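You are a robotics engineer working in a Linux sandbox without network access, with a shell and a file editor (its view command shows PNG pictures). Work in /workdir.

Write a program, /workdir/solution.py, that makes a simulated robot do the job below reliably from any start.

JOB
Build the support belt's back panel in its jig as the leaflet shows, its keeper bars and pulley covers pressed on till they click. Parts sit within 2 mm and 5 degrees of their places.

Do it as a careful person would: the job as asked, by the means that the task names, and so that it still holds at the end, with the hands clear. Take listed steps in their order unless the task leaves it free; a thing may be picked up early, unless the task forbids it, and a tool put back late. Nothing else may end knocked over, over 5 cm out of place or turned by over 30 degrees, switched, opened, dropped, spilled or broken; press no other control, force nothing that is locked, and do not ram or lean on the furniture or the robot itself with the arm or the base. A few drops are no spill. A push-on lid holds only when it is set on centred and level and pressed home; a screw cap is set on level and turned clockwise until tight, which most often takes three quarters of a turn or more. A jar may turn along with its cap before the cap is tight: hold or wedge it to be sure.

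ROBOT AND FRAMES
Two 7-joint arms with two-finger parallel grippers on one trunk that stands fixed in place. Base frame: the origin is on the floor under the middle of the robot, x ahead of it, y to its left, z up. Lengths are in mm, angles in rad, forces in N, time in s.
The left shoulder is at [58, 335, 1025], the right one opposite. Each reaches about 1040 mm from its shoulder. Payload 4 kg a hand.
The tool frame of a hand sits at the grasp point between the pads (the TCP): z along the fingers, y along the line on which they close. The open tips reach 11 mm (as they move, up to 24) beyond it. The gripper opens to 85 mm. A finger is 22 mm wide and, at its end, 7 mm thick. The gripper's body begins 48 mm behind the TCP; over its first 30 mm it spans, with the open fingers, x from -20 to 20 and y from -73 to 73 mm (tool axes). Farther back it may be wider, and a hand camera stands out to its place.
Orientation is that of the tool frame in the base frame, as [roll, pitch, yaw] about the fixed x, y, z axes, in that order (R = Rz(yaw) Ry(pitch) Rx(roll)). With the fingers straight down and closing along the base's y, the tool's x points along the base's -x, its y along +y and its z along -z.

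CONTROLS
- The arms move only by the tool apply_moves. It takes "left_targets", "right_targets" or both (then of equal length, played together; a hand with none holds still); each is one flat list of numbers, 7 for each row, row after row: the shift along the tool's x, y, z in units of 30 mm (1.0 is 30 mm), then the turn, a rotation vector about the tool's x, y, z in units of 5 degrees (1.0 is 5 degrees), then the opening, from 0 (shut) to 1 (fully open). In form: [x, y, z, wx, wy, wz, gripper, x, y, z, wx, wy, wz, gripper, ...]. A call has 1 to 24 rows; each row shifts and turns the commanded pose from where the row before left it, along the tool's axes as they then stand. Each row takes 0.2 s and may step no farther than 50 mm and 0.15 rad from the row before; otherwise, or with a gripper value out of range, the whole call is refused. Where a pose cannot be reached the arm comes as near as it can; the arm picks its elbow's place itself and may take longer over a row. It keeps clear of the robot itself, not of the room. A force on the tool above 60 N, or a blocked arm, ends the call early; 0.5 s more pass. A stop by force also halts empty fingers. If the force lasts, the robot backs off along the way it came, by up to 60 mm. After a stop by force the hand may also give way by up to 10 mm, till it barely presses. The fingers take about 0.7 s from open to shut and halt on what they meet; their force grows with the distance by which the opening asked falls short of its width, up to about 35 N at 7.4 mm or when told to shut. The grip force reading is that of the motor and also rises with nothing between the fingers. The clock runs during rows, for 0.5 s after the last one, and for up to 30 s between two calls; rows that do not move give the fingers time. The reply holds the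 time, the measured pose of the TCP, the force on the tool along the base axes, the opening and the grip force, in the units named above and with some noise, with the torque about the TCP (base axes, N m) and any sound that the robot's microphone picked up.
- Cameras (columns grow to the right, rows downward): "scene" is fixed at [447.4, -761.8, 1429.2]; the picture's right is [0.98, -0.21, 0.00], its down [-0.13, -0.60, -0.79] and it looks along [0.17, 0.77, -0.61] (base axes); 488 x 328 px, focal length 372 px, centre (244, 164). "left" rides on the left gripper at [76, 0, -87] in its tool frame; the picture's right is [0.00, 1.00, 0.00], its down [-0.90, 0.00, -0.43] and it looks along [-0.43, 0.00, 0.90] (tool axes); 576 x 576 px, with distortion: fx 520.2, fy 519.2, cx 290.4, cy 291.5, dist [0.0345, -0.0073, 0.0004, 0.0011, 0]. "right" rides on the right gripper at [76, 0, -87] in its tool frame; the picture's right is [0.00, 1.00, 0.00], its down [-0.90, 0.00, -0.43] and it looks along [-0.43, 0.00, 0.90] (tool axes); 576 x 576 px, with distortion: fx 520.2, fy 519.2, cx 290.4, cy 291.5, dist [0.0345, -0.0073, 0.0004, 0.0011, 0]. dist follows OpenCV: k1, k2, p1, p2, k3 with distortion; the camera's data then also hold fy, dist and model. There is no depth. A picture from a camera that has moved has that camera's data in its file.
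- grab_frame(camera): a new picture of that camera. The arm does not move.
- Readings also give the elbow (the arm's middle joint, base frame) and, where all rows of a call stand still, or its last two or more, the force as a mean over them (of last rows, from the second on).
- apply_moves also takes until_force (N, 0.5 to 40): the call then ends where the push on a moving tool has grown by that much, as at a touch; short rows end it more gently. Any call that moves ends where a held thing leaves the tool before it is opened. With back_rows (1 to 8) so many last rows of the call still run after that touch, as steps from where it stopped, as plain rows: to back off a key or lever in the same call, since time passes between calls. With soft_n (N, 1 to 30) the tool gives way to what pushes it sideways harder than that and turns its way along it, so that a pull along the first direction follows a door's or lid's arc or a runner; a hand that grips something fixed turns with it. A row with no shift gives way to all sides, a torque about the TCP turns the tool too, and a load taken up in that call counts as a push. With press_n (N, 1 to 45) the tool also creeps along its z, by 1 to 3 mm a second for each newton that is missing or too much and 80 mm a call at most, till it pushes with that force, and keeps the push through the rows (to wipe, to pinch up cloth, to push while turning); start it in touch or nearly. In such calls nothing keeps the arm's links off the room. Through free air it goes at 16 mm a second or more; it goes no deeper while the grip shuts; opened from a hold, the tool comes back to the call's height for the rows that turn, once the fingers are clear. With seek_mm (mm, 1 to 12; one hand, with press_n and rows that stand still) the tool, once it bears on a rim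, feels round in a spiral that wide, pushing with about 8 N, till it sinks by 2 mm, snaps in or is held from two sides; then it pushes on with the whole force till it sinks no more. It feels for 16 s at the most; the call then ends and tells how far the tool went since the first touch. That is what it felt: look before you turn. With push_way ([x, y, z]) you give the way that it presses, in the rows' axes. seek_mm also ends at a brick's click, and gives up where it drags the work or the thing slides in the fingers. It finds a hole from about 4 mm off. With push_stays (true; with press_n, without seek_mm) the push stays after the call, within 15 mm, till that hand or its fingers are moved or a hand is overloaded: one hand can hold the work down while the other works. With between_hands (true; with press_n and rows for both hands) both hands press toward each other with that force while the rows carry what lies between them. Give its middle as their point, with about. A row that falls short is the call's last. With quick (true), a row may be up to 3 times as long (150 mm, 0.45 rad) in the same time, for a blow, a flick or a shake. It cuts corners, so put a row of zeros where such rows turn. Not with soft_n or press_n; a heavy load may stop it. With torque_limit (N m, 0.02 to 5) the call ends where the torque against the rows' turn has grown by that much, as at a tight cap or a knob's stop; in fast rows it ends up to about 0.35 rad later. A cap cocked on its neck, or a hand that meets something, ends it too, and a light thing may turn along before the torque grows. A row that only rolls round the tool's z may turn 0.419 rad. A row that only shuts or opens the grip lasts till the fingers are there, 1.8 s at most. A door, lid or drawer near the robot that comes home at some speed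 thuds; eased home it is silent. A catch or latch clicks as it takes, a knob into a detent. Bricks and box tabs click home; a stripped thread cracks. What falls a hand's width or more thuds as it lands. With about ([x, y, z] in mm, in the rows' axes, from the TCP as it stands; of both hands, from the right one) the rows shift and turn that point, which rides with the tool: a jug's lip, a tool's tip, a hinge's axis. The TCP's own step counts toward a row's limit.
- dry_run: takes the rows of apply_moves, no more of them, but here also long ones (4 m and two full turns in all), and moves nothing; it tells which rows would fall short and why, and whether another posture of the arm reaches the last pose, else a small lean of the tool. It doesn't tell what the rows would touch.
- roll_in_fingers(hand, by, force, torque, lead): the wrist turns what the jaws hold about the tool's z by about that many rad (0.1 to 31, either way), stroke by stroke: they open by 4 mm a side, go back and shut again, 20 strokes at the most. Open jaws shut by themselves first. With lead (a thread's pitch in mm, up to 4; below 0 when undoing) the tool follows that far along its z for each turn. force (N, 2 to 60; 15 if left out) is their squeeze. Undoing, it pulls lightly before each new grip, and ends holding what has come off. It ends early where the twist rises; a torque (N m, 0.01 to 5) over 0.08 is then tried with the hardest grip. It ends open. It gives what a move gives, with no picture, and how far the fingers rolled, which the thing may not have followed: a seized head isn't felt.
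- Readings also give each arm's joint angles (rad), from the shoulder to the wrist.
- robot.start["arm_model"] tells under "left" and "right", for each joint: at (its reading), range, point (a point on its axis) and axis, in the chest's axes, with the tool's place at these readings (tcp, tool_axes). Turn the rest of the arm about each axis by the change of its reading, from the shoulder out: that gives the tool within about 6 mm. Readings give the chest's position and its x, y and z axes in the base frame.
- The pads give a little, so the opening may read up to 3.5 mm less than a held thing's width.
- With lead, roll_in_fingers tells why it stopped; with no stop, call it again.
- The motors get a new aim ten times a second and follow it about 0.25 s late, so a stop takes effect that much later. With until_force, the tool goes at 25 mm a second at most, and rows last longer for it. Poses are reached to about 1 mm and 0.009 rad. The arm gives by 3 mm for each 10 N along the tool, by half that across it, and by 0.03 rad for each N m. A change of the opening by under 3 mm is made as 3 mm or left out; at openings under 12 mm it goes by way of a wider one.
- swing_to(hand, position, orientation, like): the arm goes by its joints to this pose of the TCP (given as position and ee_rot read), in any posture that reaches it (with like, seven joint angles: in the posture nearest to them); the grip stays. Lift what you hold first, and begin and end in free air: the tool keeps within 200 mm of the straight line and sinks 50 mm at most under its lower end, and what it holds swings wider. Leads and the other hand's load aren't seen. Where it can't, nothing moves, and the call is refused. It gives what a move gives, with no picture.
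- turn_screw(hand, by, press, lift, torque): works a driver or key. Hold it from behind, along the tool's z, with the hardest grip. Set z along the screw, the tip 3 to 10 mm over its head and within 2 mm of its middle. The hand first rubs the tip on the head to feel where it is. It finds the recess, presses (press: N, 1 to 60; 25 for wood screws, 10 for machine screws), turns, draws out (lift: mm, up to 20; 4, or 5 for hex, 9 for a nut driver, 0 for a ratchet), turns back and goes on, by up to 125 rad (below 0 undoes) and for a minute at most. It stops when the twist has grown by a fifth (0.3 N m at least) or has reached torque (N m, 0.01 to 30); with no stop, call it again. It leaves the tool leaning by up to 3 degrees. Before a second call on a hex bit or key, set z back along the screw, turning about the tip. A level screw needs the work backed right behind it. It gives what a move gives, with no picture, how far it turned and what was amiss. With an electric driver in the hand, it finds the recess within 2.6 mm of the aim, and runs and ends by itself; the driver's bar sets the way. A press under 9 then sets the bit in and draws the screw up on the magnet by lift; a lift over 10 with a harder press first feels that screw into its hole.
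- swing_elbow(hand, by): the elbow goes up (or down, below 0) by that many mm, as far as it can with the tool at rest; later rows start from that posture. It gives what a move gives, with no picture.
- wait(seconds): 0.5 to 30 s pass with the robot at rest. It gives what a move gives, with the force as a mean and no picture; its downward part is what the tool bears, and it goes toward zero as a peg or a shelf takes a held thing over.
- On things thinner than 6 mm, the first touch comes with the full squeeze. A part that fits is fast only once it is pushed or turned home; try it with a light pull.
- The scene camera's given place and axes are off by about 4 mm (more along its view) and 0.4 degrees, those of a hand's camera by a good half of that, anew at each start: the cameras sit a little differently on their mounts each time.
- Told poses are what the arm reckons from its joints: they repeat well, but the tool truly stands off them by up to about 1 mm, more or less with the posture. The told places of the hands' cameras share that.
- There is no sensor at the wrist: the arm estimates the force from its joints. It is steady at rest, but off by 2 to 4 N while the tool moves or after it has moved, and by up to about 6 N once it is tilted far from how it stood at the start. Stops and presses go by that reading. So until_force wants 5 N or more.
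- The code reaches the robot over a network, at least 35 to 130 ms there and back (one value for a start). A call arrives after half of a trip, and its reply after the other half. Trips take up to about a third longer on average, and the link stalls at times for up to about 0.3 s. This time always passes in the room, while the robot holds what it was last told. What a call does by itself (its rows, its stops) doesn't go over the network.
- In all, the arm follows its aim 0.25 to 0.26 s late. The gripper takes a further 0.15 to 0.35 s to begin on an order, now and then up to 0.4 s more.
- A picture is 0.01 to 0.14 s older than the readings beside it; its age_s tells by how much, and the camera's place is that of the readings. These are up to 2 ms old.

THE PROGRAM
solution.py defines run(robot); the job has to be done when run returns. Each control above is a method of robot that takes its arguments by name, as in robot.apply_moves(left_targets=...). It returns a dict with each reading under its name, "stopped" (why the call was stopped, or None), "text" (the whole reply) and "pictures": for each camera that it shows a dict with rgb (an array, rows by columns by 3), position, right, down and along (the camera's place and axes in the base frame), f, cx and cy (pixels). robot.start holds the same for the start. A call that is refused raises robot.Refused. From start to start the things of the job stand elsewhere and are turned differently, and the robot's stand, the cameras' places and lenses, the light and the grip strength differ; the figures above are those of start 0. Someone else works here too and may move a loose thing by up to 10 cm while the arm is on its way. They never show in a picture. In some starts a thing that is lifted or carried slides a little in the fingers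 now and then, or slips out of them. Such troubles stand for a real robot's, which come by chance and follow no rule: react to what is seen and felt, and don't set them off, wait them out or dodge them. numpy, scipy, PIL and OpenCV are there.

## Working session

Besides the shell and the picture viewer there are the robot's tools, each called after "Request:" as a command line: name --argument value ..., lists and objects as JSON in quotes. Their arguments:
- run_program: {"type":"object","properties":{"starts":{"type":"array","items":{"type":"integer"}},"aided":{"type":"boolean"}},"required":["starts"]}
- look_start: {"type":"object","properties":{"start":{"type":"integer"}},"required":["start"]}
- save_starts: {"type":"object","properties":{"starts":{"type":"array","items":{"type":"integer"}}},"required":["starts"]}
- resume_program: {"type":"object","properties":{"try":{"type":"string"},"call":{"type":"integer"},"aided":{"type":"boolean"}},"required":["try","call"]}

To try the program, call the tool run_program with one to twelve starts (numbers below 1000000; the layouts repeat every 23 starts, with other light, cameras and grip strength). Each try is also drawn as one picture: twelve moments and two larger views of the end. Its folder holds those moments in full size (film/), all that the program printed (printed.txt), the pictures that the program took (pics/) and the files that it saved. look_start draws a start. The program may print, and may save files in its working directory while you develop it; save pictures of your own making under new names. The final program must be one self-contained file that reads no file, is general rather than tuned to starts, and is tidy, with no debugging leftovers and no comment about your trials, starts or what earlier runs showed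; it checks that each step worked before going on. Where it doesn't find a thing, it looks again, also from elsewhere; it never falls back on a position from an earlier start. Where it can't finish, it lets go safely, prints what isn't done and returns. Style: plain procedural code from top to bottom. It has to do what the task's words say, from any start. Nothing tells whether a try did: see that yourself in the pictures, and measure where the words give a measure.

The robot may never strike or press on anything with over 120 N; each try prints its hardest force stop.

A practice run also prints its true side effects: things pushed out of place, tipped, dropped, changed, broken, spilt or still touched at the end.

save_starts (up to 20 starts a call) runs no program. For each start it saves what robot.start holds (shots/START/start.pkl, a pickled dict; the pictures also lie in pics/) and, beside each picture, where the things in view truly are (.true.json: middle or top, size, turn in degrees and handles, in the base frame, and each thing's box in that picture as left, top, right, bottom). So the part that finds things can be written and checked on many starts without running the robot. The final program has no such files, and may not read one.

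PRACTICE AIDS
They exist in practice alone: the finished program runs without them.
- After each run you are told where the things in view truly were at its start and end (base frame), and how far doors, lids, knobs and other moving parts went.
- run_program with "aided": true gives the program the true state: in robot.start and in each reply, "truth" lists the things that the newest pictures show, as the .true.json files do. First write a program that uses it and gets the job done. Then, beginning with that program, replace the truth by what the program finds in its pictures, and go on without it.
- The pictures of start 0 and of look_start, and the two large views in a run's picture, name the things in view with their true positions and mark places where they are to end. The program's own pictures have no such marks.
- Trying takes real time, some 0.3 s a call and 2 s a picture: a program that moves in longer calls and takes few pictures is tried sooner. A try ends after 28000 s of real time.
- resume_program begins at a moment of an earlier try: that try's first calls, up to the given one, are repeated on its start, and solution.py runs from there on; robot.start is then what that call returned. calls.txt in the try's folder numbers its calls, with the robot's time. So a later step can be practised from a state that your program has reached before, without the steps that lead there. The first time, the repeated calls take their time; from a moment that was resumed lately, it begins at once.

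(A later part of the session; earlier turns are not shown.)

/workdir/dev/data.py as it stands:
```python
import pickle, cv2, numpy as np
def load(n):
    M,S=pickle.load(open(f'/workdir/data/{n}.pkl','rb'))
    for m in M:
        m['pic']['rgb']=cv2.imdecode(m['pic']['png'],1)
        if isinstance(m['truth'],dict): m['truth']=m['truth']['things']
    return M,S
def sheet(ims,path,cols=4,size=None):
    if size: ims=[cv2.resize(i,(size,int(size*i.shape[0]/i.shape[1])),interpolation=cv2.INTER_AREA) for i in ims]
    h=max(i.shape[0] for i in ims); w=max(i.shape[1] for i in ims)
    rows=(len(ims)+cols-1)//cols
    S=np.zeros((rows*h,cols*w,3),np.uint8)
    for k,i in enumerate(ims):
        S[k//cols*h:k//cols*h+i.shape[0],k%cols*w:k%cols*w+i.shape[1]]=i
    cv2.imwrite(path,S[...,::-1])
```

```bash
cd /workdir && cat src/e_plan.py src/g_job.py
```

```text
# ---------------------------------------------------------------- planning grips

MAP_CORNER = np.array([380.0, -700.0])
MAP_SIZE = (720, 1400)             # cells of 1 mm
CARRY = 50.0                       # the height over the table at which parts are carried


def height_map(hand, but=None):
    """How high the bench is at each place: table, board, jig, what is mounted, loose things, leaflet."""
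    arm = state[hand]
    heights = np.full(MAP_SIZE, arm["table"], np.float32)
    placed = [("jig", arm["jig"])] + [(kind, arm["jig"] @ seat) for kind, seat in state["done"]]
    placed += [(thing["kind"], thing["pose"]) for thing in arm["things"] if thing is not but]
    if "board" in arm:
        placed.append((BOARD[hand], arm["board"]))
    bodies = [apply(frame, body) for kind, frame in placed for body in bodies_of(kind)]
    x, y, z = arm["jig"][:3, 3]
    bodies += [box_corners((x + 112 + back, 1100), (y - 290, y + 290), (z + 2.2 * back + 10,)) for back in range(0, 130, 5)]
    for body in sorted(bodies, key=lambda corners: corners[:, 2].max()):
        hull = cv2.convexHull(np.round(8 * (body[:, :2] - MAP_CORNER)[:, ::-1]).astype(np.int32))
        cv2.fillConvexPoly(heights, hull, float(body[:, 2].max()), shift=3)
    return cv2.dilate(heights, np.ones((3, 3), np.uint8))


def clearance(heights, points):
    cells = np.clip(np.round(points[:, :2] - MAP_CORNER).astype(int), 0, np.array(MAP_SIZE) - 1)
    return np.min(points[:, 2] - heights[cells[:, 0], cells[:, 1]])


@functools.lru_cache(maxsize=None)
def hand_points(*gaps):
    """Points on the outside of the hand in the tool frame, with the fingers at each of the gaps."""
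    points = [(x, y, z) for x, y, z in box_corners((-20, 0, 20), (-68, -45, 45, 68), (-55,))]
    points += [(x, y, z) for x, y, z in box_corners((-45, 0, 45), (-45, 0, 45), (-110, -300))]
    points += [(x, y, z) for x, y, z in box_corners((60, 100), (-25, 25), (-72,))]
    for gap in gaps:
        tip, half = finger_length(gap), gap / 2
        finger = [(x, half + out, tip) for x in np.linspace(-11, 11, 9) for out in (0, 3.5, PAD_THICKNESS)]
        finger += [(x, half + out, tip - up) for x in (-11, 11) for out in (0, PAD_THICKNESS) for up in range(4, 38, 4)]
        finger += [(x * wide, half + out, tip - up) for x in (-1, 0, 1)
                   for wide, out, up in ((7, 12, 8), (8, 14, 14), (10, 17, 24), (14, 24, 42))]
        points += finger + [(x, -y, z) for x, y, z in finger]
    return np.array(points, float)


def hand_fits(hand, heights, tool, gaps, room=1.0):
    """Whether the hand can stand there, and above there, without touching anything."""
    return (clearance(heights, apply(tool, hand_points(*gaps))) > room
            and reachable(hand, tool) and reachable(hand, shifted(tool, 30 * UP)))


def grip_pose(heading, lean, roll, offset, top, depth, width):
    """A tool pose on a bar that lies along x: the pads reach `depth` below its top at `offset`."""
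    axes = turn("z", heading) @ turn("x", roll) @ leaning(0, lean)
    tip = finger_length(width)
    touch = axes @ (-7 * np.clip(lean / 20, -1, 1), 0, tip)
    lowest = min((axes @ (x, 0, tip))[2] for x in (-PAD_HALF_WIDTH, PAD_HALF_WIDTH))
    aside = turn("z", heading) @ (offset, np.tan(np.radians(roll)) * depth / 2, 0)
    return pose((aside[0] - touch[0], aside[1] - touch[1], top - depth - lowest), axes)


def seat_ways(hand, kind, seat, held, heights):
    """The cheapest way to bring a part so held onto its seat: its cost and its pose in the jig's frame."""
    length, width, height = SIZE[kind]
    front = apply(inverse(state[hand]["mount"]) @ held, (np.sign(held[0, 0]) * length / 2, 0, height / 2))
    if abs(front[1] / front[2]) > 0.5:
        return np.inf, None
    best = np.inf, None
    for roll in (0, 2, 4, 6, 8, 10, 12, 14) if kind == "keeper bar" else (0,):
        for heading in range(0, 360, 15) if kind == "pulley" else (0, 180):
            for sign in (1, -1) if roll else (1,):
                lift = width / 2 * np.sin(np.radians(roll))
                way = seat @ pose((0, 0, lift), turn("z", heading) @ turn("x", sign * roll))
                tool = state[hand]["jig"] @ way @ inverse(held)
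                if hand_fits(hand, heights, tool, (width, width + 6), 0.3):
                    cost = roll / 2.5 + abs(wrapped(bearing(tool[:3, 0]) - outward(hand, tool[:3, 3]))) / 200
                    best = min(best, (cost, way), key=lambda entry: entry[0])
        if best[1] is not None:
            break
    return best


def grip_choices(kind, on_side):
    """The grips that may be tried on a part, as cost, lean, offset, depth, roll and room per side."""
    length, width, height = SIZE[kind]
    reach = 0 if kind == "pulley" or on_side else 16 if kind in STAYS else length / 2 - 8
    offsets = np.arange(-(reach // 8), reach // 8 + 1) * 8
    deepest = min(width - 2, 12) if on_side else 8 if kind in STAYS else height - 1.5
    leans = np.arange(-30, 51, 5)
    choices = [(abs(lean - 27) / 12 + abs(offset) / (length / 6) + less / 1.5 + abs(roll) / 4 + (6 - room) / 2,
                lean, offset, deepest - less, roll, room)
               for lean in leans for offset in offsets for less in (0, 1.5, 3)
               for roll in (0, 4, -4, 8, -8, 13, -13, 18, -18, 24, -24, 30, -30, 36, -36) for room in (6, 4, 2.5)]
    return sorted(choices)


def plan_grip(hand, part, seat):
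    """The best grip on a part. One that cannot serve for mounting it serves to lay it down elsewhere."""
    kind, frame = part["kind"], part["pose"]
    _, width, height = SIZE[kind]
    heights = height_map(hand, but=part)
    on_side = tilt(frame) > 60
    if on_side:
        up = np.sign(frame[2, 1])
        pinch, height, width = (arch(0) - STRIP / 2, width, STRIP) if kind in STAYS else (height / 2, width, height)
        frame = frame @ pose((0, -up * height / 2, pinch), turn("x", -90 * up))
    seat_costs, best = {}, {"cost": np.inf}
    for cost, lean, offset, depth, roll, room in grip_choices(kind, on_side):
        if cost >= best["cost"]:
            break
        top = arch(offset) + 0.5 if kind in STAYS and not on_side else height
        for heading in range(0, 360, 15) if kind == "pulley" else (0, 180):
            grip = grip_pose(heading, lean, roll, offset, top, depth, width)
            tool = frame @ grip
            gap = round(width * np.cos(np.radians(roll)) + depth * abs(np.sin(np.radians(roll))) + 2 * room)
            if tool[2, 2] > -0.55 or not hand_fits(hand, heights, tool, (width, gap)):
                continue
            if not hand_fits(hand, heights, shifted(tool, 8 * way_out(tool)), (gap,)):
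                continue
            if (lean, offset, depth) not in seat_costs:
                square = inverse(grip_pose(0, lean, 0, offset, top, depth, width))
                seat_costs[lean, offset, depth] = seat_ways(hand, kind, seat, square, heights)[0] if lean >= 15 else np.inf
            mounting = np.inf if on_side or abs(roll) > 4 else seat_costs[lean, offset, depth]
            twist = abs(wrapped(bearing(tool[:3, 0]) - outward(hand, tool[:3, 3])))
            total = cost + min(mounting, 9.0) + twist / 200 + abs(tool[2, 1]) * 2
            if total < best["cost"]:
                best = {"cost": total, "tool": tool, "gap": gap, "width": width, "direct": mounting <= 9.0}
    return best if "tool" in best else None


def way_out(tool):
    """The most upward direction along the pads."""
    return unit(UP - tool[2, 1] * tool[:3, 1])


def plan_rest(hand):
    """A tool pose that lays the held part as flat as it can on a free, level place within easy reach."""
    arm = state[hand]
    kind, held, width = arm["held"]["kind"], arm["held"]["pose"], arm["held"]["width"]
    length, breadth, _ = SIZE[kind]
    heights = height_map(hand)
    known = [apply(arm["jig"], bodies_of("jig")[0])]
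    known += [apply(arm["board"], bodies_of(BOARD[hand])[0])] if "board" in arm else []
    low, high = np.vstack(known).min(axis=0), np.vstack(known).max(axis=0)
    around = box_corners(np.linspace(-length / 2 - 4, length / 2 + 4, 24), np.linspace(-breadth / 2 - 14, breadth / 2 + 14, 9), (0,))
    corners = np.vstack(bodies_of(kind))
    here = (arm["tool"] @ held)[:3, 3]
    places = []
    for x, y, heading in itertools.product(np.arange(low[0], arm["jig"][0, 3], 10), np.arange(low[1], high[1], 12), range(0, 180, 30)):
        points = around @ turn("z", heading).T + (x, y, 0)
        if SIDE[hand] * (y - arm["jig"][1, 3]) > 0 and np.all(points[:, :2] > low[:2]) and np.all(points[:, :2] < high[:2]):
            cells = np.round(points[:, :2] - MAP_CORNER).astype(int)
            levels = heights[cells[:, 0], cells[:, 1]]
            if np.ptp(levels) < 0.5 and levels.max() < arm["table"] + 9:
                places.append((np.hypot(x - here[0], y - here[1]) + abs(x - 630), x, y, heading, levels.max()))
    for slant in (0, 10, 20, 30, 36, 42):
        for _, x, y, heading, level in sorted(places)[:400]:
            for flip, angles in itertools.product((0, 180), {(slant, 0), (-slant, 0)}):
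                frame = pose((x, y, level), turn("z", heading + flip) @ turn("xy", angles))
                tool = frame @ inverse(held)
                lift = 0.8 - clearance(heights, apply(frame, corners))
                drop = max(1.0 - clearance(heights, apply(shifted(tool, lift * UP), hand_points(width, width + 10))), 0)
                tool = shifted(tool, (lift + drop) * UP)
                if drop < 2 + slant / 8 and tool[2, 2] < -0.55 and reachable(hand, tool, 15):
                    return tool
    raise Setback(f"there is no free place to lay a {kind} down")


def fingertip_pose(hand, point):
    """The tool pose at which the lowest edge of the shut fingers is at the point."""
    for lean in range(15, 50, 5):
        axes = leaning(outward(hand, point), lean)
        tool = pose(point - axes @ (-PAD_HALF_WIDTH, 0, finger_length(0)), axes)
        if reachable(hand, tool, 25):
            break
    return tool


# ---------------------------------------------------------------- the work

def find_and_plan(hand, kind, seat, first_look):
    """Searches for a loose part of a kind, from one place after another; returns it and a grip on it."""
    arm = state[hand]
    asides = [(-30, 305), (-30, 120), (110, 330), (-160, 330), (-30, 480), (-160, 100), (-30, -80)]
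    places = [arm["jig"][:3, 3] + (x, y * SIDE[hand], 8) for x, y in asides]
    for place in ([] if first_look is None else [np.r_[first_look[:2], places[0][2]]]) + places:
        parts = [thing for thing in survey(hand, place) if thing["kind"] == kind]
        log("survey", place, [(t["kind"], t["pose"][:3, 3].round(), round(t["score"], 2)) for t in arm["things"]])  #DEV
        if first_look is None:
            parts.sort(key=lambda part: (part["score"] < 0.62, tilt(part["pose"]) > 60, part["pose"][0, 3]))
        else:
            parts.sort(key=lambda part: np.linalg.norm(part["pose"][:2, 3] - first_look[:2]))
        for part in parts:
            if not inspect(hand, part):
                log("not confirmed", part["pose"][:3, 3])  #DEV
                continue
            grip = plan_grip(hand, part, seat)
            log("part", part["pose"][:3, 3], bearing(part["pose"][:3, 0]), tilt(part["pose"]), grip and (grip["cost"], grip["direct"], grip["gap"], (inverse(part["pose"]) @ grip["tool"])[:3, 2:].T.ravel()))  #DEV
            if grip:
                return part, grip
    raise Setback(f"no {kind} was found that can be gripped")


def recover(hand):
    """After a setback: lays down what is still held, and lifts the hand clear."""
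    arm = state[hand]
    if arm["held"] and abs(arm["gap"] - arm["held"]["width"]) < min(4, 0.7 * arm["held"]["width"]):
        rise(hand)
        try:
            return lay_down(hand)
        except Setback:
            move(hand, shifted(arm["aim"], -80 * UP), step=3, until_force=6)
    place = arm["tool"][:3, 3]
    let_go(hand)
    return place


def mount(hand, kind, seat):
    """Puts one part in its place, trying again after each setback; tells whether it sits there."""
    first_look = None
    for _ in range(9):
        try:
            part, grip = find_and_plan(hand, kind, seat, first_look)
            take(hand, part, grip)
            state["clicked"] = False
            if not (grip["direct"] and insert(hand, seat)):
                first_look = lay_down(hand)
                continue
            let_go(hand)
            first_look = apply(state[hand]["jig"], seat[:3, 3])
            if kind in CLICKS:
                press_home(hand, kind, seat)
            if is_seated(hand, kind, seat) and (state["clicked"] or kind not in CLICKS):
                return True
            print(f"The {kind} does not sit right; taking it again.")
        except Setback as setback:
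            print(f"Trying again: {setback}.")
            log("SETBACK", setback)  #DEV
            first_look = recover(hand)
    return False


def run(robot):
    wake(robot)
    for hand in SIDE:
        park(hand)
    for hand in ("right", "left"):
        calibrate(hand)
        if hand == "right":
            park(hand)
    working = "left"
    for kind, seat in STEPS:
        hand = "left" if kind in KINDS["left"] else "right"
        if hand != working:
            park(working)
            working = hand
            refind_jig(hand)
        log("=====", kind, seat[:3, 3])  #DEV
        if not mount(hand, kind, seat):
            break
        state["done"].append((kind, seat))
    park(working)
    missing = [kind for kind, _ in STEPS[len(state["done"]):]]
    print("Not mounted: " + ", ".join(missing) + "." if missing else "The back panel is built.")
```

```bash
cd /workdir && cat src/f_handle.py dev/tail.py dev/env.py build.sh
```

```text
# ---------------------------------------------------------------- handling parts

def park(hand):
    move(hand, pose((540, 450 * SIDE[hand], 980), leaning(0, 25)))


def rise(hand, to=CARRY + 30):
    """Lifts the TCP straight up to a height over the table."""
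    arm = state[hand]
    return move(hand, shifted(arm["aim"], UP * max(arm["table"] + to - arm["aim"][2, 3], 0)), step=15)


def press_down(hand, force, rows):
    """Pushes down with so many newtons; the way leans toward the shoulder, as the arm gives outward."""
    arm = state[hand]
    way = -UP - 0.25 * turn("z", outward(hand, arm["aim"][:3, 3]))[:, 0]
    return move(hand, rest=rows, press_n=force, push_way=[float(v) for v in unit(way) @ arm["aim"][:3, :3]])


def feel_height(hand, point):
    """The height at which the shut fingers touch what lies at about that point."""
    arm = state[hand]
    tool = fingertip_pose(hand, point)
    move(hand, shifted(tool, 35 * UP), gap=0)
    move(hand, shifted(tool, 6 * UP), step=15)
    touch = move(hand, shifted(tool, -7 * UP), step=1.5, rest=0, until_force=6)
    log("touch", apply(arm["tool"], (-PAD_HALF_WIDTH, 0, finger_length(0)))[2] - point[2], arm["force"])  #DEV
    if touch["stopped"]:
        press_down(hand, 8, 3)
        follow_readings(hand, 1.0)
    height = apply(arm["tool"], (-PAD_HALF_WIDTH, 0, finger_length(0)))[2]
    log("pressed", height - point[2], height - 14, arm["force"])  #DEV
    rise(hand)
    if not touch["stopped"]:
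        raise Setback("the shell was not felt where it was seen")
    return height


def calibrate(hand):
    """Finds the jig and feels its height; several views of it tell how the camera sits on the hand."""
    arm, side = state[hand], SIDE[hand]
    arm["mount_error"] = np.eye(4)
    move(hand, gap=FULL_GAP)
    jig, view = find_jig(hand, BENCH_MIDDLE, BENCH_MIDDLE[2] + np.arange(-45, 46, 15))
    views, ahead = [view], outward(hand, jig[:3, 3])
    for aside, distance, heading, lean in (((0, 0), 300, 0, 25), ((0, 50), 230, -55, 28), ((0, 0), 260, 0, 50),
                                           ((0, 50), 230, 55, 28), ((-30, 50), 230, 0, 12)):
        target = jig[:3, 3] + (aside[0], side * aside[1], 13)
        move(hand, viewpoint(hand, target, distance, ahead + side * heading, lean))
        views.append(look(hand))
    jig, support = fit(SHAPE["jig"], jig, views, (10, 10, 20, LEVEL, LEVEL, 3), (14, 10, 7, 5, 4, 3, 2, 2), calibrate=True)
    log("calibrate", hand, jig[:3, 3], support, twist_of(arm["mount_error"]))  #DEV
    if support < 0.72:
        raise Setback("the views of the jig did not agree")
    arm["table"] = jig[2, 3]
    arm["table"] = jig[2, 3] = feel_height(hand, apply(jig, (0, side * 30, 14))) - 14
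    arm["jig"] = fit(SHAPE["jig"], jig, views, (2, 2, 0.1, LEVEL, LEVEL, 1), (5, 4, 3, 2, 2), calibrate=True)[0]
    log("calibrate", hand, arm["jig"][:3, 3], twist_of(arm["mount_error"]))  #DEV


def squared(kind, held):
    """A part's pose in the tool frame once the pads have turned it square to them and centred it."""
    centre = middle(kind, held)
    if kind == "pulley":
        held = held @ pose(rotation=turn("z", bearing(held[1, :2]) - 90))
    axes = spin(swing(held[:3, 1], np.array([0, np.sign(held[1, 1]), 0]))) @ held[:3, :3]
    return pose(centre * (1, 0, 1) - axes[:, 2] * SIZE[kind][2] / 2, axes)


def check_hold(hand):
    arm = state[hand]
    if arm["gap"] < arm["held"]["width"] - min(3.5, arm["held"]["width"] * 0.7):
        raise Setback(f"the {arm['held']['kind']} is not between the fingers")


def take(hand, part, grip):
    """Grips a part, after a last look that it still lies as it did, and lifts it."""
    arm, kind = state[hand], part["kind"]
    out = 8 * way_out(grip["tool"])
    move(hand, shifted(grip["tool"], out + 25 * UP), gap=grip["gap"])
    frame, support = fit(shape_of(kind, part["pose"]), part["pose"], [look(hand)], (1.5, 1.5, 0.3, 0.5, 0.3, 1), (12, 8, 5, 3))
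    change = twist_of(inverse(part["pose"]) @ frame)
    log("hover", change[:3], np.degrees(change[3:]), support)  #DEV
    if support < 0.4 or np.linalg.norm(change[:3]) > 3.5:
        raise Setback(f"the {kind} no longer lies where it did")
    nudge = (frame[:3, 3] - part["pose"][:3, 3]) * (1, 1, 0)
    frame, tool = shifted(part["pose"], nudge), shifted(grip["tool"], nudge)
    move(hand, shifted(tool, out + 6 * UP), step=15, rest=0)
    move(hand, shifted(tool, out), tool, step=3, until_force=7)
    if arm["tool"][2, 3] > tool[2, 3] + 2.5:
        raise Setback(f"the fingers met something beside the {kind}")
    move(hand, gap=0, rest=3)
    held = inverse(arm["tool"]) @ frame
    arm["held"] = {"kind": kind, "width": grip["width"], "pose": squared(kind, held) if grip["direct"] else held}
    arm["things"] = [thing for thing in arm["things"] if thing is not part]
    log("gripped", arm["gap"], arm["tool"][:3, 3] - tool[:3, 3], arm["force"])  #DEV
    check_hold(hand)
    if arm["gap"] > grip["width"] + 5:
        raise Setback(f"the fingers hold something other than the {kind}")
    move(hand, shifted(arm["aim"], UP * (arm["table"] + CARRY - frame[2, 3])), step=10)
    check_hold(hand)


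def carry(hand, goal):
    """Carries the held part to a tool pose, turning it and crossing over well short of the leaflet."""
    arm = state[hand]
    bend = [shifted(end, (min(arm["jig"][0, 3] - 20 - end[0, 3], 0), 0, 0)) for end in (arm["aim"], goal)]
    move(hand, *bend, goal, step=25)
    check_hold(hand)
    if np.linalg.norm(arm["tool"][:3, 3] - goal[:3, 3]) > 3:
        move(hand, goal, step=25)
        check_hold(hand)


def let_go(hand, room=6.0):
    """Opens the fingers a little and draws them up and away."""
    arm = state[hand]
    move(hand, gap=max(arm["gap"], 6) + room, rest=3)
    arm["held"] = None
    move(hand, shifted(arm["aim"], 9 * way_out(arm["aim"])), step=5, rest=0)
    rise(hand)


def lay_down(hand):
    """Lays the held part on a free place, from where it can be gripped better; returns that place."""
    arm = state[hand]
    tool = plan_rest(hand)
    place = (tool @ arm["held"]["pose"])[:3, 3]
    log("lay down", place, tilt(tool @ arm["held"]["pose"]))  #DEV
    carry(hand, shifted(tool, UP * (arm["table"] + CARRY - place[2])))
    move(hand, shifted(tool, 14 * UP), step=15, rest=0)
    move(hand, tool, step=2.5, until_force=6)
    let_go(hand, 9.0)
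    return place


def see_held(view):
    """Measures how the part sits in the fingers, where it may have slid."""
    held = state[view["hand"]]["held"]
    kind, guess = held["kind"], view["tool"] @ held["pose"]
    frame, support = fit(SHAPE[kind], guess, [view], (1.5, 0.8, 0.4, 1.0, 0.7, 0.4), (9, 6, 4, 2.5, 2))
    first = frame, support  #DEV
    for slide, sink, slope in itertools.product((0, 4, -4, 9, -9), (0, -3), (0, 7, -7)):
        start = guess @ pose((slide, 0, sink), turn("y", slope))
        other, other_support = fit(SHAPE[kind], start, [view], (3, 0.8, 2, 2, 5, 0.5), (9, 6, 4, 2.5, 2))
        if other_support > support + 0.05:
            frame, support = other, other_support
    change = twist_of(inverse(guess) @ frame)  #DEV
    log("held", change[:3], np.degrees(change[3:]), support, "" if frame is first[0] else "SLID from %.2f" % first[1])  #DEV
    if support > 0.45:
        held["pose"] = inverse(view["tool"]) @ frame
    return support > 0.45


def aim_at_seat(hand, seat, spread):
    """Looks at the held part and the shell together; returns the tool pose that seats it, or None."""
    arm = state[hand]
    view = look(hand)
    if not see_held(view):
        return None
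    before = arm["jig"]  #DEV
    if shell_in([view], spread) is None:
        refind_jig(hand)
        raise Setback("the jig has been moved")
    log("shell", arm["jig"][:3, 3], bearing(arm["jig"][:3, 0]), arm["jig"][:3, 3] - before[:3, 3])  #DEV
    return seating_pose(hand, seat)


def seating_pose(hand, seat):
    arm = state[hand]
    way = seat_ways(hand, arm["held"]["kind"], seat, arm["held"]["pose"], height_map(hand))[1]
    return None if way is None else arm["jig"] @ way @ inverse(arm["held"]["pose"])


def insert(hand, seat):
    """Brings the held part into its slot or onto its posts or pins; False if this grip will not do."""
    arm = state[hand]
    kind = arm["held"]["kind"]
    entry = ENTRY[kind] - seat[2, 3]
    tool = seating_pose(hand, seat)
    if tool is None:
        return False
    carry(hand, shifted(tool, (CARRY - seat[2, 3]) * UP))
    tool = aim_at_seat(hand, seat, 2.5)
    for attempt in range(8):
        if tool is None:
            break
        move(hand, shifted(tool, (entry + 3) * UP), step=6, until_force=8)
        check_hold(hand)
        tool = aim_at_seat(hand, seat, 1.0)
        if tool is None:
            break
        aside = min(attempt // 2, 2) * 0.35 * turn("z", 137 * attempt)[:, 0]
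        move(hand, shifted(tool, aside + (entry + 1.5) * UP), shifted(tool, aside - 0.5 * UP), step=1.5, until_force=6)
        check_hold(hand)
        short = arm["tool"][2, 3] - tool[2, 3]
        log("insert", kind, attempt, "short %.1f" % short, (arm["tool"] - tool)[:2, 3], arm["force"])  #DEV
        if short < (1.2 if kind in STAYS else entry - 3.5):
            return True
    rise(hand)
    return False


def press_home(hand, kind, seat):
    """Presses on a keeper bar or a cover with the shut fingers until it clicks."""
    arm = state[hand]
    length, _, height = SIZE[kind]
    for along, force in ((0, 22), (0, 34), (0, 45), (0.36, 45), (-0.36, 45), (0, 45)):
        if state["clicked"]:
            break
        tool = fingertip_pose(hand, apply(arm["jig"] @ seat, (along * length if kind != "cover" else along * 30, 0, height)))
        if np.linalg.norm(tool[:3, 3] - arm["aim"][:3, 3]) > 6:
            rise(hand, 75)
            move(hand, shifted(tool, 22 * UP), gap=0)
            move(hand, shifted(tool, 9 * UP), step=15, rest=0)
            move(hand, shifted(tool, -2 * UP), step=2, rest=0, until_force=6)
        log("press from %.1f" % (arm["tool"][2, 3] - tool[2, 3]), state["clicked"])  #DEV
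        if not state["clicked"]:
            press_down(hand, force, 6)
            follow_readings(hand, 1.0)
        log("pressed", along, force, arm["tool"][:3, 3] - tool[:3, 3], arm["force"], state["clicked"])  #DEV
    rise(hand)


def misfit(hand, kind, seat):
    """How far a part is seen to be from its seat: sideways, in height and at its ends; None if not there."""
    arm = state[hand]
    views = two_views(hand, kind, arm["jig"] @ seat)
    if shell_in(views) is None:
        refind_jig(hand)
        views = two_views(hand, kind, arm["jig"] @ seat)
        shell_in(views)
    place = arm["jig"] @ seat
    frame, support = fit(SHAPE[kind], place, views, (2, 2, 3, 5, 3, 2))
    length, width, height = SIZE[kind]
    corners = box_corners((-length / 2, length / 2), (-width / 2, width / 2), (height,))
    if kind == "pulley":
        frame = frame @ pose(rotation=turn("z", bearing(place[:3, 0]) - bearing(frame[:3, 0])))
    errors = apply(inverse(place) @ frame, corners) - corners
    log("misfit", kind, errors.mean(axis=0), np.abs(errors).max(axis=0), support)  #DEV
    return errors if support > 0.5 else None


def is_seated(hand, kind, seat):
    errors = misfit(hand, kind, seat)
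    return errors is not None and np.abs(errors[:, :2].mean(axis=0)).max() < 1.8 and errors[:, 2].max() < 2.4


# DEV ONLY
import pickle, traceback
np.set_printoptions(precision=2, suppress=True, linewidth=250)
LOG, META = [], []
def fmt(a):
    if isinstance(a, (float, np.floating)): return "%.2f" % a
    if isinstance(a, (list, tuple)): return "(" + " ".join(fmt(v) for v in a) + ")"
    return str(a)
def log(*a): LOG.append("%6.1f #%d " % (state.get("clock") or 0, len(META)) + " ".join(fmt(v) for v in a))
_make_view = make_view
def make_view(hand, picture):
    p = dict(picture); p["png"] = cv2.imencode(".png", p.pop("rgb"))[1]
    a = state[hand]
    META.append(dict(hand=hand, pic=p, tool=a["tool"], gap=a["gap"], held=a["held"] and dict(a["held"]), jig=a.get("jig"), table=a.get("table"),
                     mount=a["mount"], mount_error=a["mount_error"], done=len(state["done"]), things=[dict(t) for t in a["things"]], board=a.get("board")))
    return _make_view(hand, picture)
_run = run
def run(robot):
    try: _run(robot)
    except Exception: LOG.append(traceback.format_exc()); print(traceback.format_exc()[-400:])
    open("log.txt", "w").write("\n".join(LOG) + "\n")
    pickle.dump(META, open("meta.pkl", "wb"))
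import sys,glob,time
for f in sorted(glob.glob('/workdir/src/*.py')): exec(compile(open(f).read(),f,'exec'))
from data import *
np.set_printoptions(precision=2,suppress=True,linewidth=200)
class Fake: pass
def begin(n):
    M,S=load(n); r=Fake(); r.start=S; wake(r); return M
def mv(m):
    state[m['hand']].update(tool=m['tool'],gap=m['gap']); return make_view(m['hand'],m['pic'])
def get(M,h,tag): return [m for m in M if m['hand']==h and m['tag']==tag][0]
def draw(view,items,scale=1,mask=False,crop=None):
    im=np.clip(view['image'],0,255).astype(np.uint8)
    if mask: im=np.where(view['clear'][...,None]>0,im,im//2+np.uint8([60,0,0]))
    im=cv2.resize(im,None,fx=scale,fy=scale,interpolation=cv2.INTER_CUBIC)
    allp=[]
    for shape,frame in items:
        pts,px,nn,tt=shown_edges(view,shape,frame); allp.append(px)
        for p,t in zip(px,tt):
            cv2.circle(im,tuple(np.round(((p+.5)*scale-.5)*8).astype(int)),8 if scale>1 else 5,(255,0,0) if t.any() else (0,0,255),-1,cv2.LINE_AA,3)
    if crop:
        p=np.vstack(allp); c=(p.min(0)+p.max(0))/2 if len(p) else np.array([288,288])
        im=cv2.getRectSubPix(im,(crop,crop),tuple(float(v) for v in c*scale))
    return im
KIND={'wide stay':'wide stay','narrow stay':'narrow stay','keeper bar':'keeper bar','lace pulley':'pulley','pulley cover':'cover','stay board':'stay board','pulley board':'pulley board','panel jig':'jig'}
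def truths(M):
    T={}
    for m in M:
        for k in m['truth']:
            if k['name'] in KIND:
                L=T.setdefault(KIND[k['name']],[])
                if not any(np.linalg.norm(np.subtract(k['centre'],o['centre']))<3 for o in L): L.append(k)
    return T
log=lambda *a:None
#!/bin/bash
cd /workdir
if [ "$1" = final ]; then cat src/*.py | grep -v '#DEV$' > solution.py; else cat src/*.py dev/tail.py > solution.py; fi
python -m py_compile solution.py && wc -l solution.py
```

```bash
cd /workdir && grep -v "survey\|  sees" runs/011_start0/log.txt | cut -c1-200 | tail -130; ls runs/011_start0
```

```text
 817.8 #181   move left [740.9  61.1 788.5] off [ 0.55 -1.18  4.82] stopped in row 7 (left hand): the force on the tool changed by as much as was asked; the c
 817.8 #181 insert narrow stay 6 short 4.3 [ 0.41 -0.5 ] [-1.  -1.8  1. ]
 818.7 #182 held [ 0.09  0.1  -0.09] [ 0.16 -0.39 -0.21] 0.87 
 818.7 #182 shell [721.65   6.57 739.43] 0.03 [ 0.26  0.09 -0.16]
 821.0 #182   move left [740.9  60.3 786.6] off [ 0.4  -0.85  3.13] stopped in row 7 (left hand): the force on the tool changed by as much as was asked; the c
 821.0 #182 insert narrow stay 7 short 2.6 [ 0.04 -1.45] [-0.1 -0.3  0.6]
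 822.3 #182 lay down [632.59 187.51 740.65] 0.00
 842.7 #185 part [633.61 188.85 739.85] 0.27 0.00 (0.35 True 25 [ 0.42 -0.   -0.91 -3.88  0.   33.58])
 844.6 #186 hover [0.12 0.16 0.02] [ 0.03 -0.03 -0.03] 0.83
 848.9 #186 gripped 12.70 [-0.14 -0.09  0.77] [ 2.2 -0.6  0.7]
 852.9 #187 held [-1.69 -0.63 -0.11] [ 0.36 -4.39 -0.08] 0.89 SLID from 0.80
 852.9 #187 shell [721.34   6.75 738.99] -0.07 [-0.31  0.18 -0.43]
 855.2 #188 held [ 0.76  0.01 -0.03] [ 0.01 -2.43  0.05] 0.94 SLID from 0.88
 855.2 #188 shell [721.37   6.48 739.24] -0.05 [ 0.02 -0.27  0.24]
 857.3 #188   move left [722.1  61.5 792.6] off [-0.45  0.19  5.3 ] stopped in row 6 (left hand): the force on the tool changed by as much as was asked; the c
 857.3 #188 insert narrow stay 0 short 4.8 [-0.45  0.19] [0.  0.1 2. ]
 858.2 #189 held [ 1.38 -0.02  0.7 ] [-0.08 -3.61  0.09] 0.92 SLID from 0.65
 858.2 #189 shell [721.4    6.42 739.27] 0.02 [ 0.03 -0.06  0.04]
 860.1 #189   move left [723.6  61.  792.6] off [ 0.33 -0.21  5.99] stopped in row 5 (left hand): the force on the tool changed by as much as was asked; the c
 860.1 #189 insert narrow stay 1 short 5.5 [ 0.33 -0.21] [1.2 0.9 1.6]
 861.0 #190 held [ 0.89 -0.01  0.2 ] [-0.11 -3.   -0.07] 0.92 SLID from 0.86
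 861.0 #190 shell [721.41   6.27 739.76] -0.01 [ 0.01 -0.15  0.48]
 863.0 #190   move left [724.9  60.3 792.3] off [ 0.73 -0.36  5.49] stopped in row 6 (left hand): the force on the tool changed by as much as was asked; the c
 863.0 #190 insert narrow stay 2 short 5.0 [ 0.76 -0.71] [-0.1  0.2  1.1]
 864.0 #191 held [ 1.06  0.04 -0.08] [ 0.48 -0.37  0.04] 0.85 
 864.0 #191 shell [721.7    6.38 739.49] -0.00 [ 0.29  0.11 -0.26]
 866.0 #191   move left [723.5  62.1 792.5] off [-0.3   0.43  5.93] stopped in row 6 (left hand): the force on the tool changed by as much as was asked; the c
 866.0 #191 insert narrow stay 3 short 5.4 [-0.08  0.7 ] [ 0.3 -0.9  0. ]
 866.9 #192 held [ 0.02  0.04 -0.09] [ 0.25 -0.3  -0.01] 0.85 
 866.9 #192 shell [721.57   6.48 739.74] 0.01 [-0.12  0.1   0.25]
 868.8 #192   move left [723.6  61.2 792.5] off [ 0.67 -0.28  5.57] stopped in row 5 (left hand): the force on the tool changed by as much as was asked; the c
 868.8 #192 insert narrow stay 4 short 5.1 [-0.02 -0.38] [-0.4 -0.5  0.8]
 869.7 #193 held [ 0.19  0.05 -0.09] [ 0.25 -0.28 -0.02] 0.83 
 869.7 #193 shell [721.67   6.03 740.05] 0.02 [ 0.1  -0.45  0.31]
 871.9 #193 insert narrow stay 5 short 0.3 [-0.48 -0.81] [0.  1.3 2.8]
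 878.4 #195 misfit narrow stay [0.72 0.71 0.31] [0.72 0.78 0.34] 0.92
 878.4 #195 ===== keeper bar [69.  0. 18.]
 889.6 #198 part [733.45 345.45 747.85] -86.64 0.00 (3.06 True 30 [ 0.57 -0.   -0.82 -8.1   0.   27.56])
 894.6 #199 hover [ 0.14 -0.34 -0.01] [0.   0.01 0.02] 0.95
 899.0 #199 gripped 18.00 [ 0.16 -0.67  0.29] [-0.4 -0.6  1.2]
 905.6 #200 held [ 0.99 -0.63  0.12] [ 0.08 -0.31  0.13] 0.91 
 905.6 #200 shell [720.47   6.11 739.47] -0.05 [-0.61  0.29 -0.49]
 907.5 #201 held [ 0.09 -0.03 -0.03] [0.01 0.07 0.02] 0.90 
 907.5 #201 shell [720.59   5.38 739.61] -0.23 [ 0.12 -0.73  0.14]
 910.3 #201   move left [787.3  13.  789.2] off [-0.17 -0.49  3.46] 
 910.3 #201 insert keeper bar 0 short 3.0 [-0.17 -0.49] [ 1.1 -0.6  4.9]
 921.1 #201   move left [792.1   4.1 794.8] off [ 0.52 -0.12  4.01] stopped in row 6 (left hand): the force on the tool changed by as much as was asked; the c
 921.1 #201 press from 2.0 False
 922.8 #201    heard: snap
 922.8 #201 pressed 0 22 [-0.38  0.08  0.61] [-0.7  1.1 20.5] True
 924.0 #201   move left [786.6   6.  798.4] off [ -4.6    1.7  -21.45] 
 926.5 #203 misfit keeper bar [ 0.28 -0.11  1.38] [0.3  0.26 1.43] 0.84
 926.5 #203 ===== keeper bar [-69.   0.  18.]
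 938.4 #206 part [811.59 409.83 747.85] -71.15 0.00 (3.01 True 30 [ 0.42  0.06 -0.9  -3.85 -1.52 29.44])
 942.3 #207 hover [ 0.49 -0.55 -0.15] [-0.04  0.04 -0.  ] 0.91
 947.0 #207 gripped 18.50 [ 0.25  0.16 -0.29] [0.6 0.7 0.1]
 954.1 #208 held [ 0.82 -0.61 -0.08] [-0.02 -0.15  0.01] 0.89 
 954.1 #208 shell [720.31   5.14 739.95] -0.07 [-0.56 -0.78  0.36]
 955.9 #209 held [ 0.02 -0.05 -0.03] [-0.19 -0.02 -0.01] 0.89 
 955.9 #209 shell [720.36   5.01 739.81] -0.06 [ 0.05 -0.13 -0.14]
 958.7 #209 insert keeper bar 0 short 1.0 [-0.11 -0.35] [-1.4 -0.2  4.7]
 969.2 #209   move left [655.2   2.9 794.7] off [-0.04 -0.05  3.98] stopped in row 6 (left hand): the force on the tool changed by as much as was asked; the c
 969.2 #209 press from 2.0 False
 971.0 #209 pressed 0 22 [-0.14 -0.05  1.58] [-0.2  1.5 22. ] False
 971.0 #209 press from 1.6 False
 972.7 #209    heard: snap
 972.7 #209 pressed 0 34 [-0.44 -0.15  0.58] [-2.1  2.7 35.2] True
 973.9 #209   move left [649.6   5.7 793.4] off [ -5.2    2.9  -26.45] 
 976.9 #211 misfit keeper bar [0.2  0.04 1.13] [0.2  0.07 1.28] 0.86
 983.6 #211   move right [ 690.6   -9.4 1075.4] off [-0.37  1.58 -1.97] 
 983.6 #212 ===== pulley [ 22. 108.  15.]
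 991.9 #215 part [ 572.87 -183.7   747.43] -0.04 0.00 (0.19 True 36 [ 0.41  0.11 -0.91 -3.62 -0.97 27.78])
 993.7 #216 hover [-0.1  -0.25  0.06] [ 0.  0. -0.] 0.71
 998.4 #216 gripped 24.00 [ 0.14 -0.09 -0.12] [ 0.2 -0.7 -0.5]
1004.1 #217 held [-1.87 -0.79  3.24] [ 0.46 -5.39  0.  ] 0.70 SLID from 0.55
1004.1 #217 shell [718.85   4.18 739.8 ] 0.02 [-0.87  0.49  0.36]
1005.4 #217 SETBACK there is no free place to lay a pulley down
1011.6 #217   move right [738.5 109.7 782. ] off [-0.14  0.05 33.57] stopped in row 15 (right hand): the force on the tool changed by as much as was asked; the
1022.9 #220 part [742.27 111.78 756.54] 0.03 2.34 (0.27 True 36 [ 0.37  0.21 -0.91 -3.24 -1.87 27.78])
1024.9 #221 hover [0.26 0.4  0.04] [-0.04  0.02 -0.  ] 0.81
1029.4 #221 gripped 24.00 [ 0.33 -0.06  0.26] [-0.3  0.5 -0.2]
1032.7 #222 held [-1.29 -0.91  1.88] [ 0.88 -4.48  0.  ] 0.72 SLID from 0.57
1032.7 #222 shell [719.19   3.88 739.72] 0.02 [ 0.34 -0.29 -0.07]
1033.9 #222 lay down [588.73   2.64 741.24] 0.00
1039.9 #222   move right [581.7   2.  769.9] off [-0.23  0.67  2.98] 
1051.8 #225 part [586.78   1.56 739.43] -0.00 0.00 (0.19 True 36 [ 0.37  0.21 -0.91 -3.24 -1.87 27.78])
1053.5 #226 hover [-0.13 -0.02  0.08] [-0.    0.01 -0.  ] 0.79
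1058.0 #226 gripped 22.10 [-0.11  0.44  0.28] [-0.9 -0.2 -0.1]
1062.5 #227 held [-0.79 -0.77  3.02] [ 0.59 -8.96  0.04] 0.79 SLID from 0.53
1062.5 #227 shell [719.21   3.85 739.56] 0.02 [ 0.02 -0.03 -0.16]
1063.7 #227 lay down [588.73   2.64 745.47] 10.00
1081.5 #230 part [588.02   1.61 739.43] 0.00 0.00 (0.19 True 36 [ 0.37  0.21 -0.91 -3.24 -1.87 27.78])
1083.3 #231 hover [-0.13 -0.12  0.09] [-0.01  0.02 -0.  ] 0.83
1087.9 #231 gripped 23.50 [0.55 0.09 0.28] [-0.2  0.5 -0.6]
1092.4 #232 held [-1.9  -0.79  3.49] [ 0.39 -4.54 -0.  ] 0.77 SLID from 0.60
1092.4 #232 shell [718.88   3.92 739.67] 0.03 [-0.33  0.07  0.1 ]
1093.6 #232 SETBACK there is no free place to lay a pulley down
1099.8 #232   move right [738.1 109.7 782.5] off [ 0.39 -0.15 34.06] stopped in row 16 (right hand): the force on the tool changed by as much as was asked; the
1110.9 #235 part [740.67 111.25 755.02] -9.41 1.92 (0.22 True 36 [ 0.3   0.3  -0.91 -2.65 -2.65 27.78])
1112.4 #236 hover [0.07 0.18 0.09] [-0.04  0.02 -0.  ] 0.71
1116.9 #236 gripped 23.30 [-0.23 -0.28  0.03] [ 0.5  0.5 -0.6]
1120.5 #237 held [-1.3  -0.84  2.41] [ 0.84 -5.72  0.01] 0.74 SLID from 0.50
1120.5 #237 shell [718.73   3.83 739.82] 0.01 [-0.15 -0.09  0.16]
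1121.7 #237 lay down [588.73   2.64 742.13] 0.00
1139.0 #240 part [587.55   1.2  739.43] -0.00 0.00 (0.19 True 36 [ 0.37  0.21 -0.91 -3.24 -1.87 27.78])
1140.8 #241 hover [-0.09 -0.16  0.07] [-0.    0.02 -0.  ] 0.82
1145.2 #241 gripped 24.00 [ 0.48 -0.07 -0.02] [ 1.7 -0.7 -0.6]
1149.7 #242 held [-1.5  -0.8   3.02] [ 0.41 -5.16 -0.  ] 0.66 SLID from 0.59
1149.7 #242 shell [718.98   3.85 739.77] 0.04 [ 0.26  0.02 -0.05]
1150.9 #242 lay down [588.73   2.64 745.58] 10.00
1168.2 #245 part [585.85   3.01 739.43] 0.00 0.00 (0.19 True 36 [ 0.37  0.21 -0.91 -3.24 -1.87 27.78])
1170.0 #246 hover [-0.02 -0.19  0.08] [-0.    0.02 -0.  ] 0.78
1174.3 #246 gripped 22.10 [0.02 0.15 0.18] [ 0.6 -1.1 -0.6]
1178.7 #247 held [-1.13 -0.79  3.11] [ 0.64 -8.24  0.04] 0.78 SLID from 0.45
1178.7 #247 shell [719.36   3.63 740.06] 0.04 [ 0.38 -0.22  0.29]
1179.9 #247 lay down [588.73   2.64 745.63] 10.00
1197.1 #250 part [588.52   1.84 739.43] 0.00 0.00 (0.27 True 36 [ 0.41  0.11 -0.91 -3.62 -0.97 27.78])
1199.0 #251 hover [ 0.09 -0.2   0.09] [ 0.01  0.02 -0.  ] 0.77
1203.5 #251 gripped 23.30 [-0.1   0.22 -0.02] [ 0.  -1.6 -0.4]
1208.2 #252 held [-0.95 -0.76  3.05] [ 0.46 -7.15  0.03] 0.82 SLID from 0.49
1208.2 #252 shell [718.77   3.65 739.89] 0.01 [-0.58  0.02 -0.17]
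1209.3 #252 SETBACK there is no free place to lay a pulley down
1215.3 #252   move right [737.9 109.8 782.3] off [-0.12 -0.17 33.86] stopped in row 15 (right hand): the force on the tool changed by as much as was asked; the
1226.5 #255 part [740.99 111.52 756.44] 0.01 1.37 (0.24 True 36 [ 0.37  0.21 -0.91 -3.24 -1.87 27.78])
1227.9 #256 hover [ 0.02 -0.    0.05] [-0.03  0.02 -0.  ] 0.78
1232.2 #256 gripped 23.30 [ 0.08 -0.04  0.  ] [ 0.8 -0.7 -0.8]
1235.4 #257 held [-1.81 -0.81  1.87] [ 0.75 -3.96  0.  ] 0.73 SLID from 0.53
1235.4 #257 shell [718.37   3.41 739.85] -0.04 [-0.4  -0.24 -0.04]
1236.6 #257 lay down [588.73   2.64 741.43] 0.00
1242.8 #257   move right [581.1   2.1 770.6] off [-0.34  0.6   3.71] stopped in row 7 (right hand): the force on the tool changed by as much as was asked; the 
calls.txt
film
film.png
log.txt
meta.pkl
pics
printed.txt
solution.py
```

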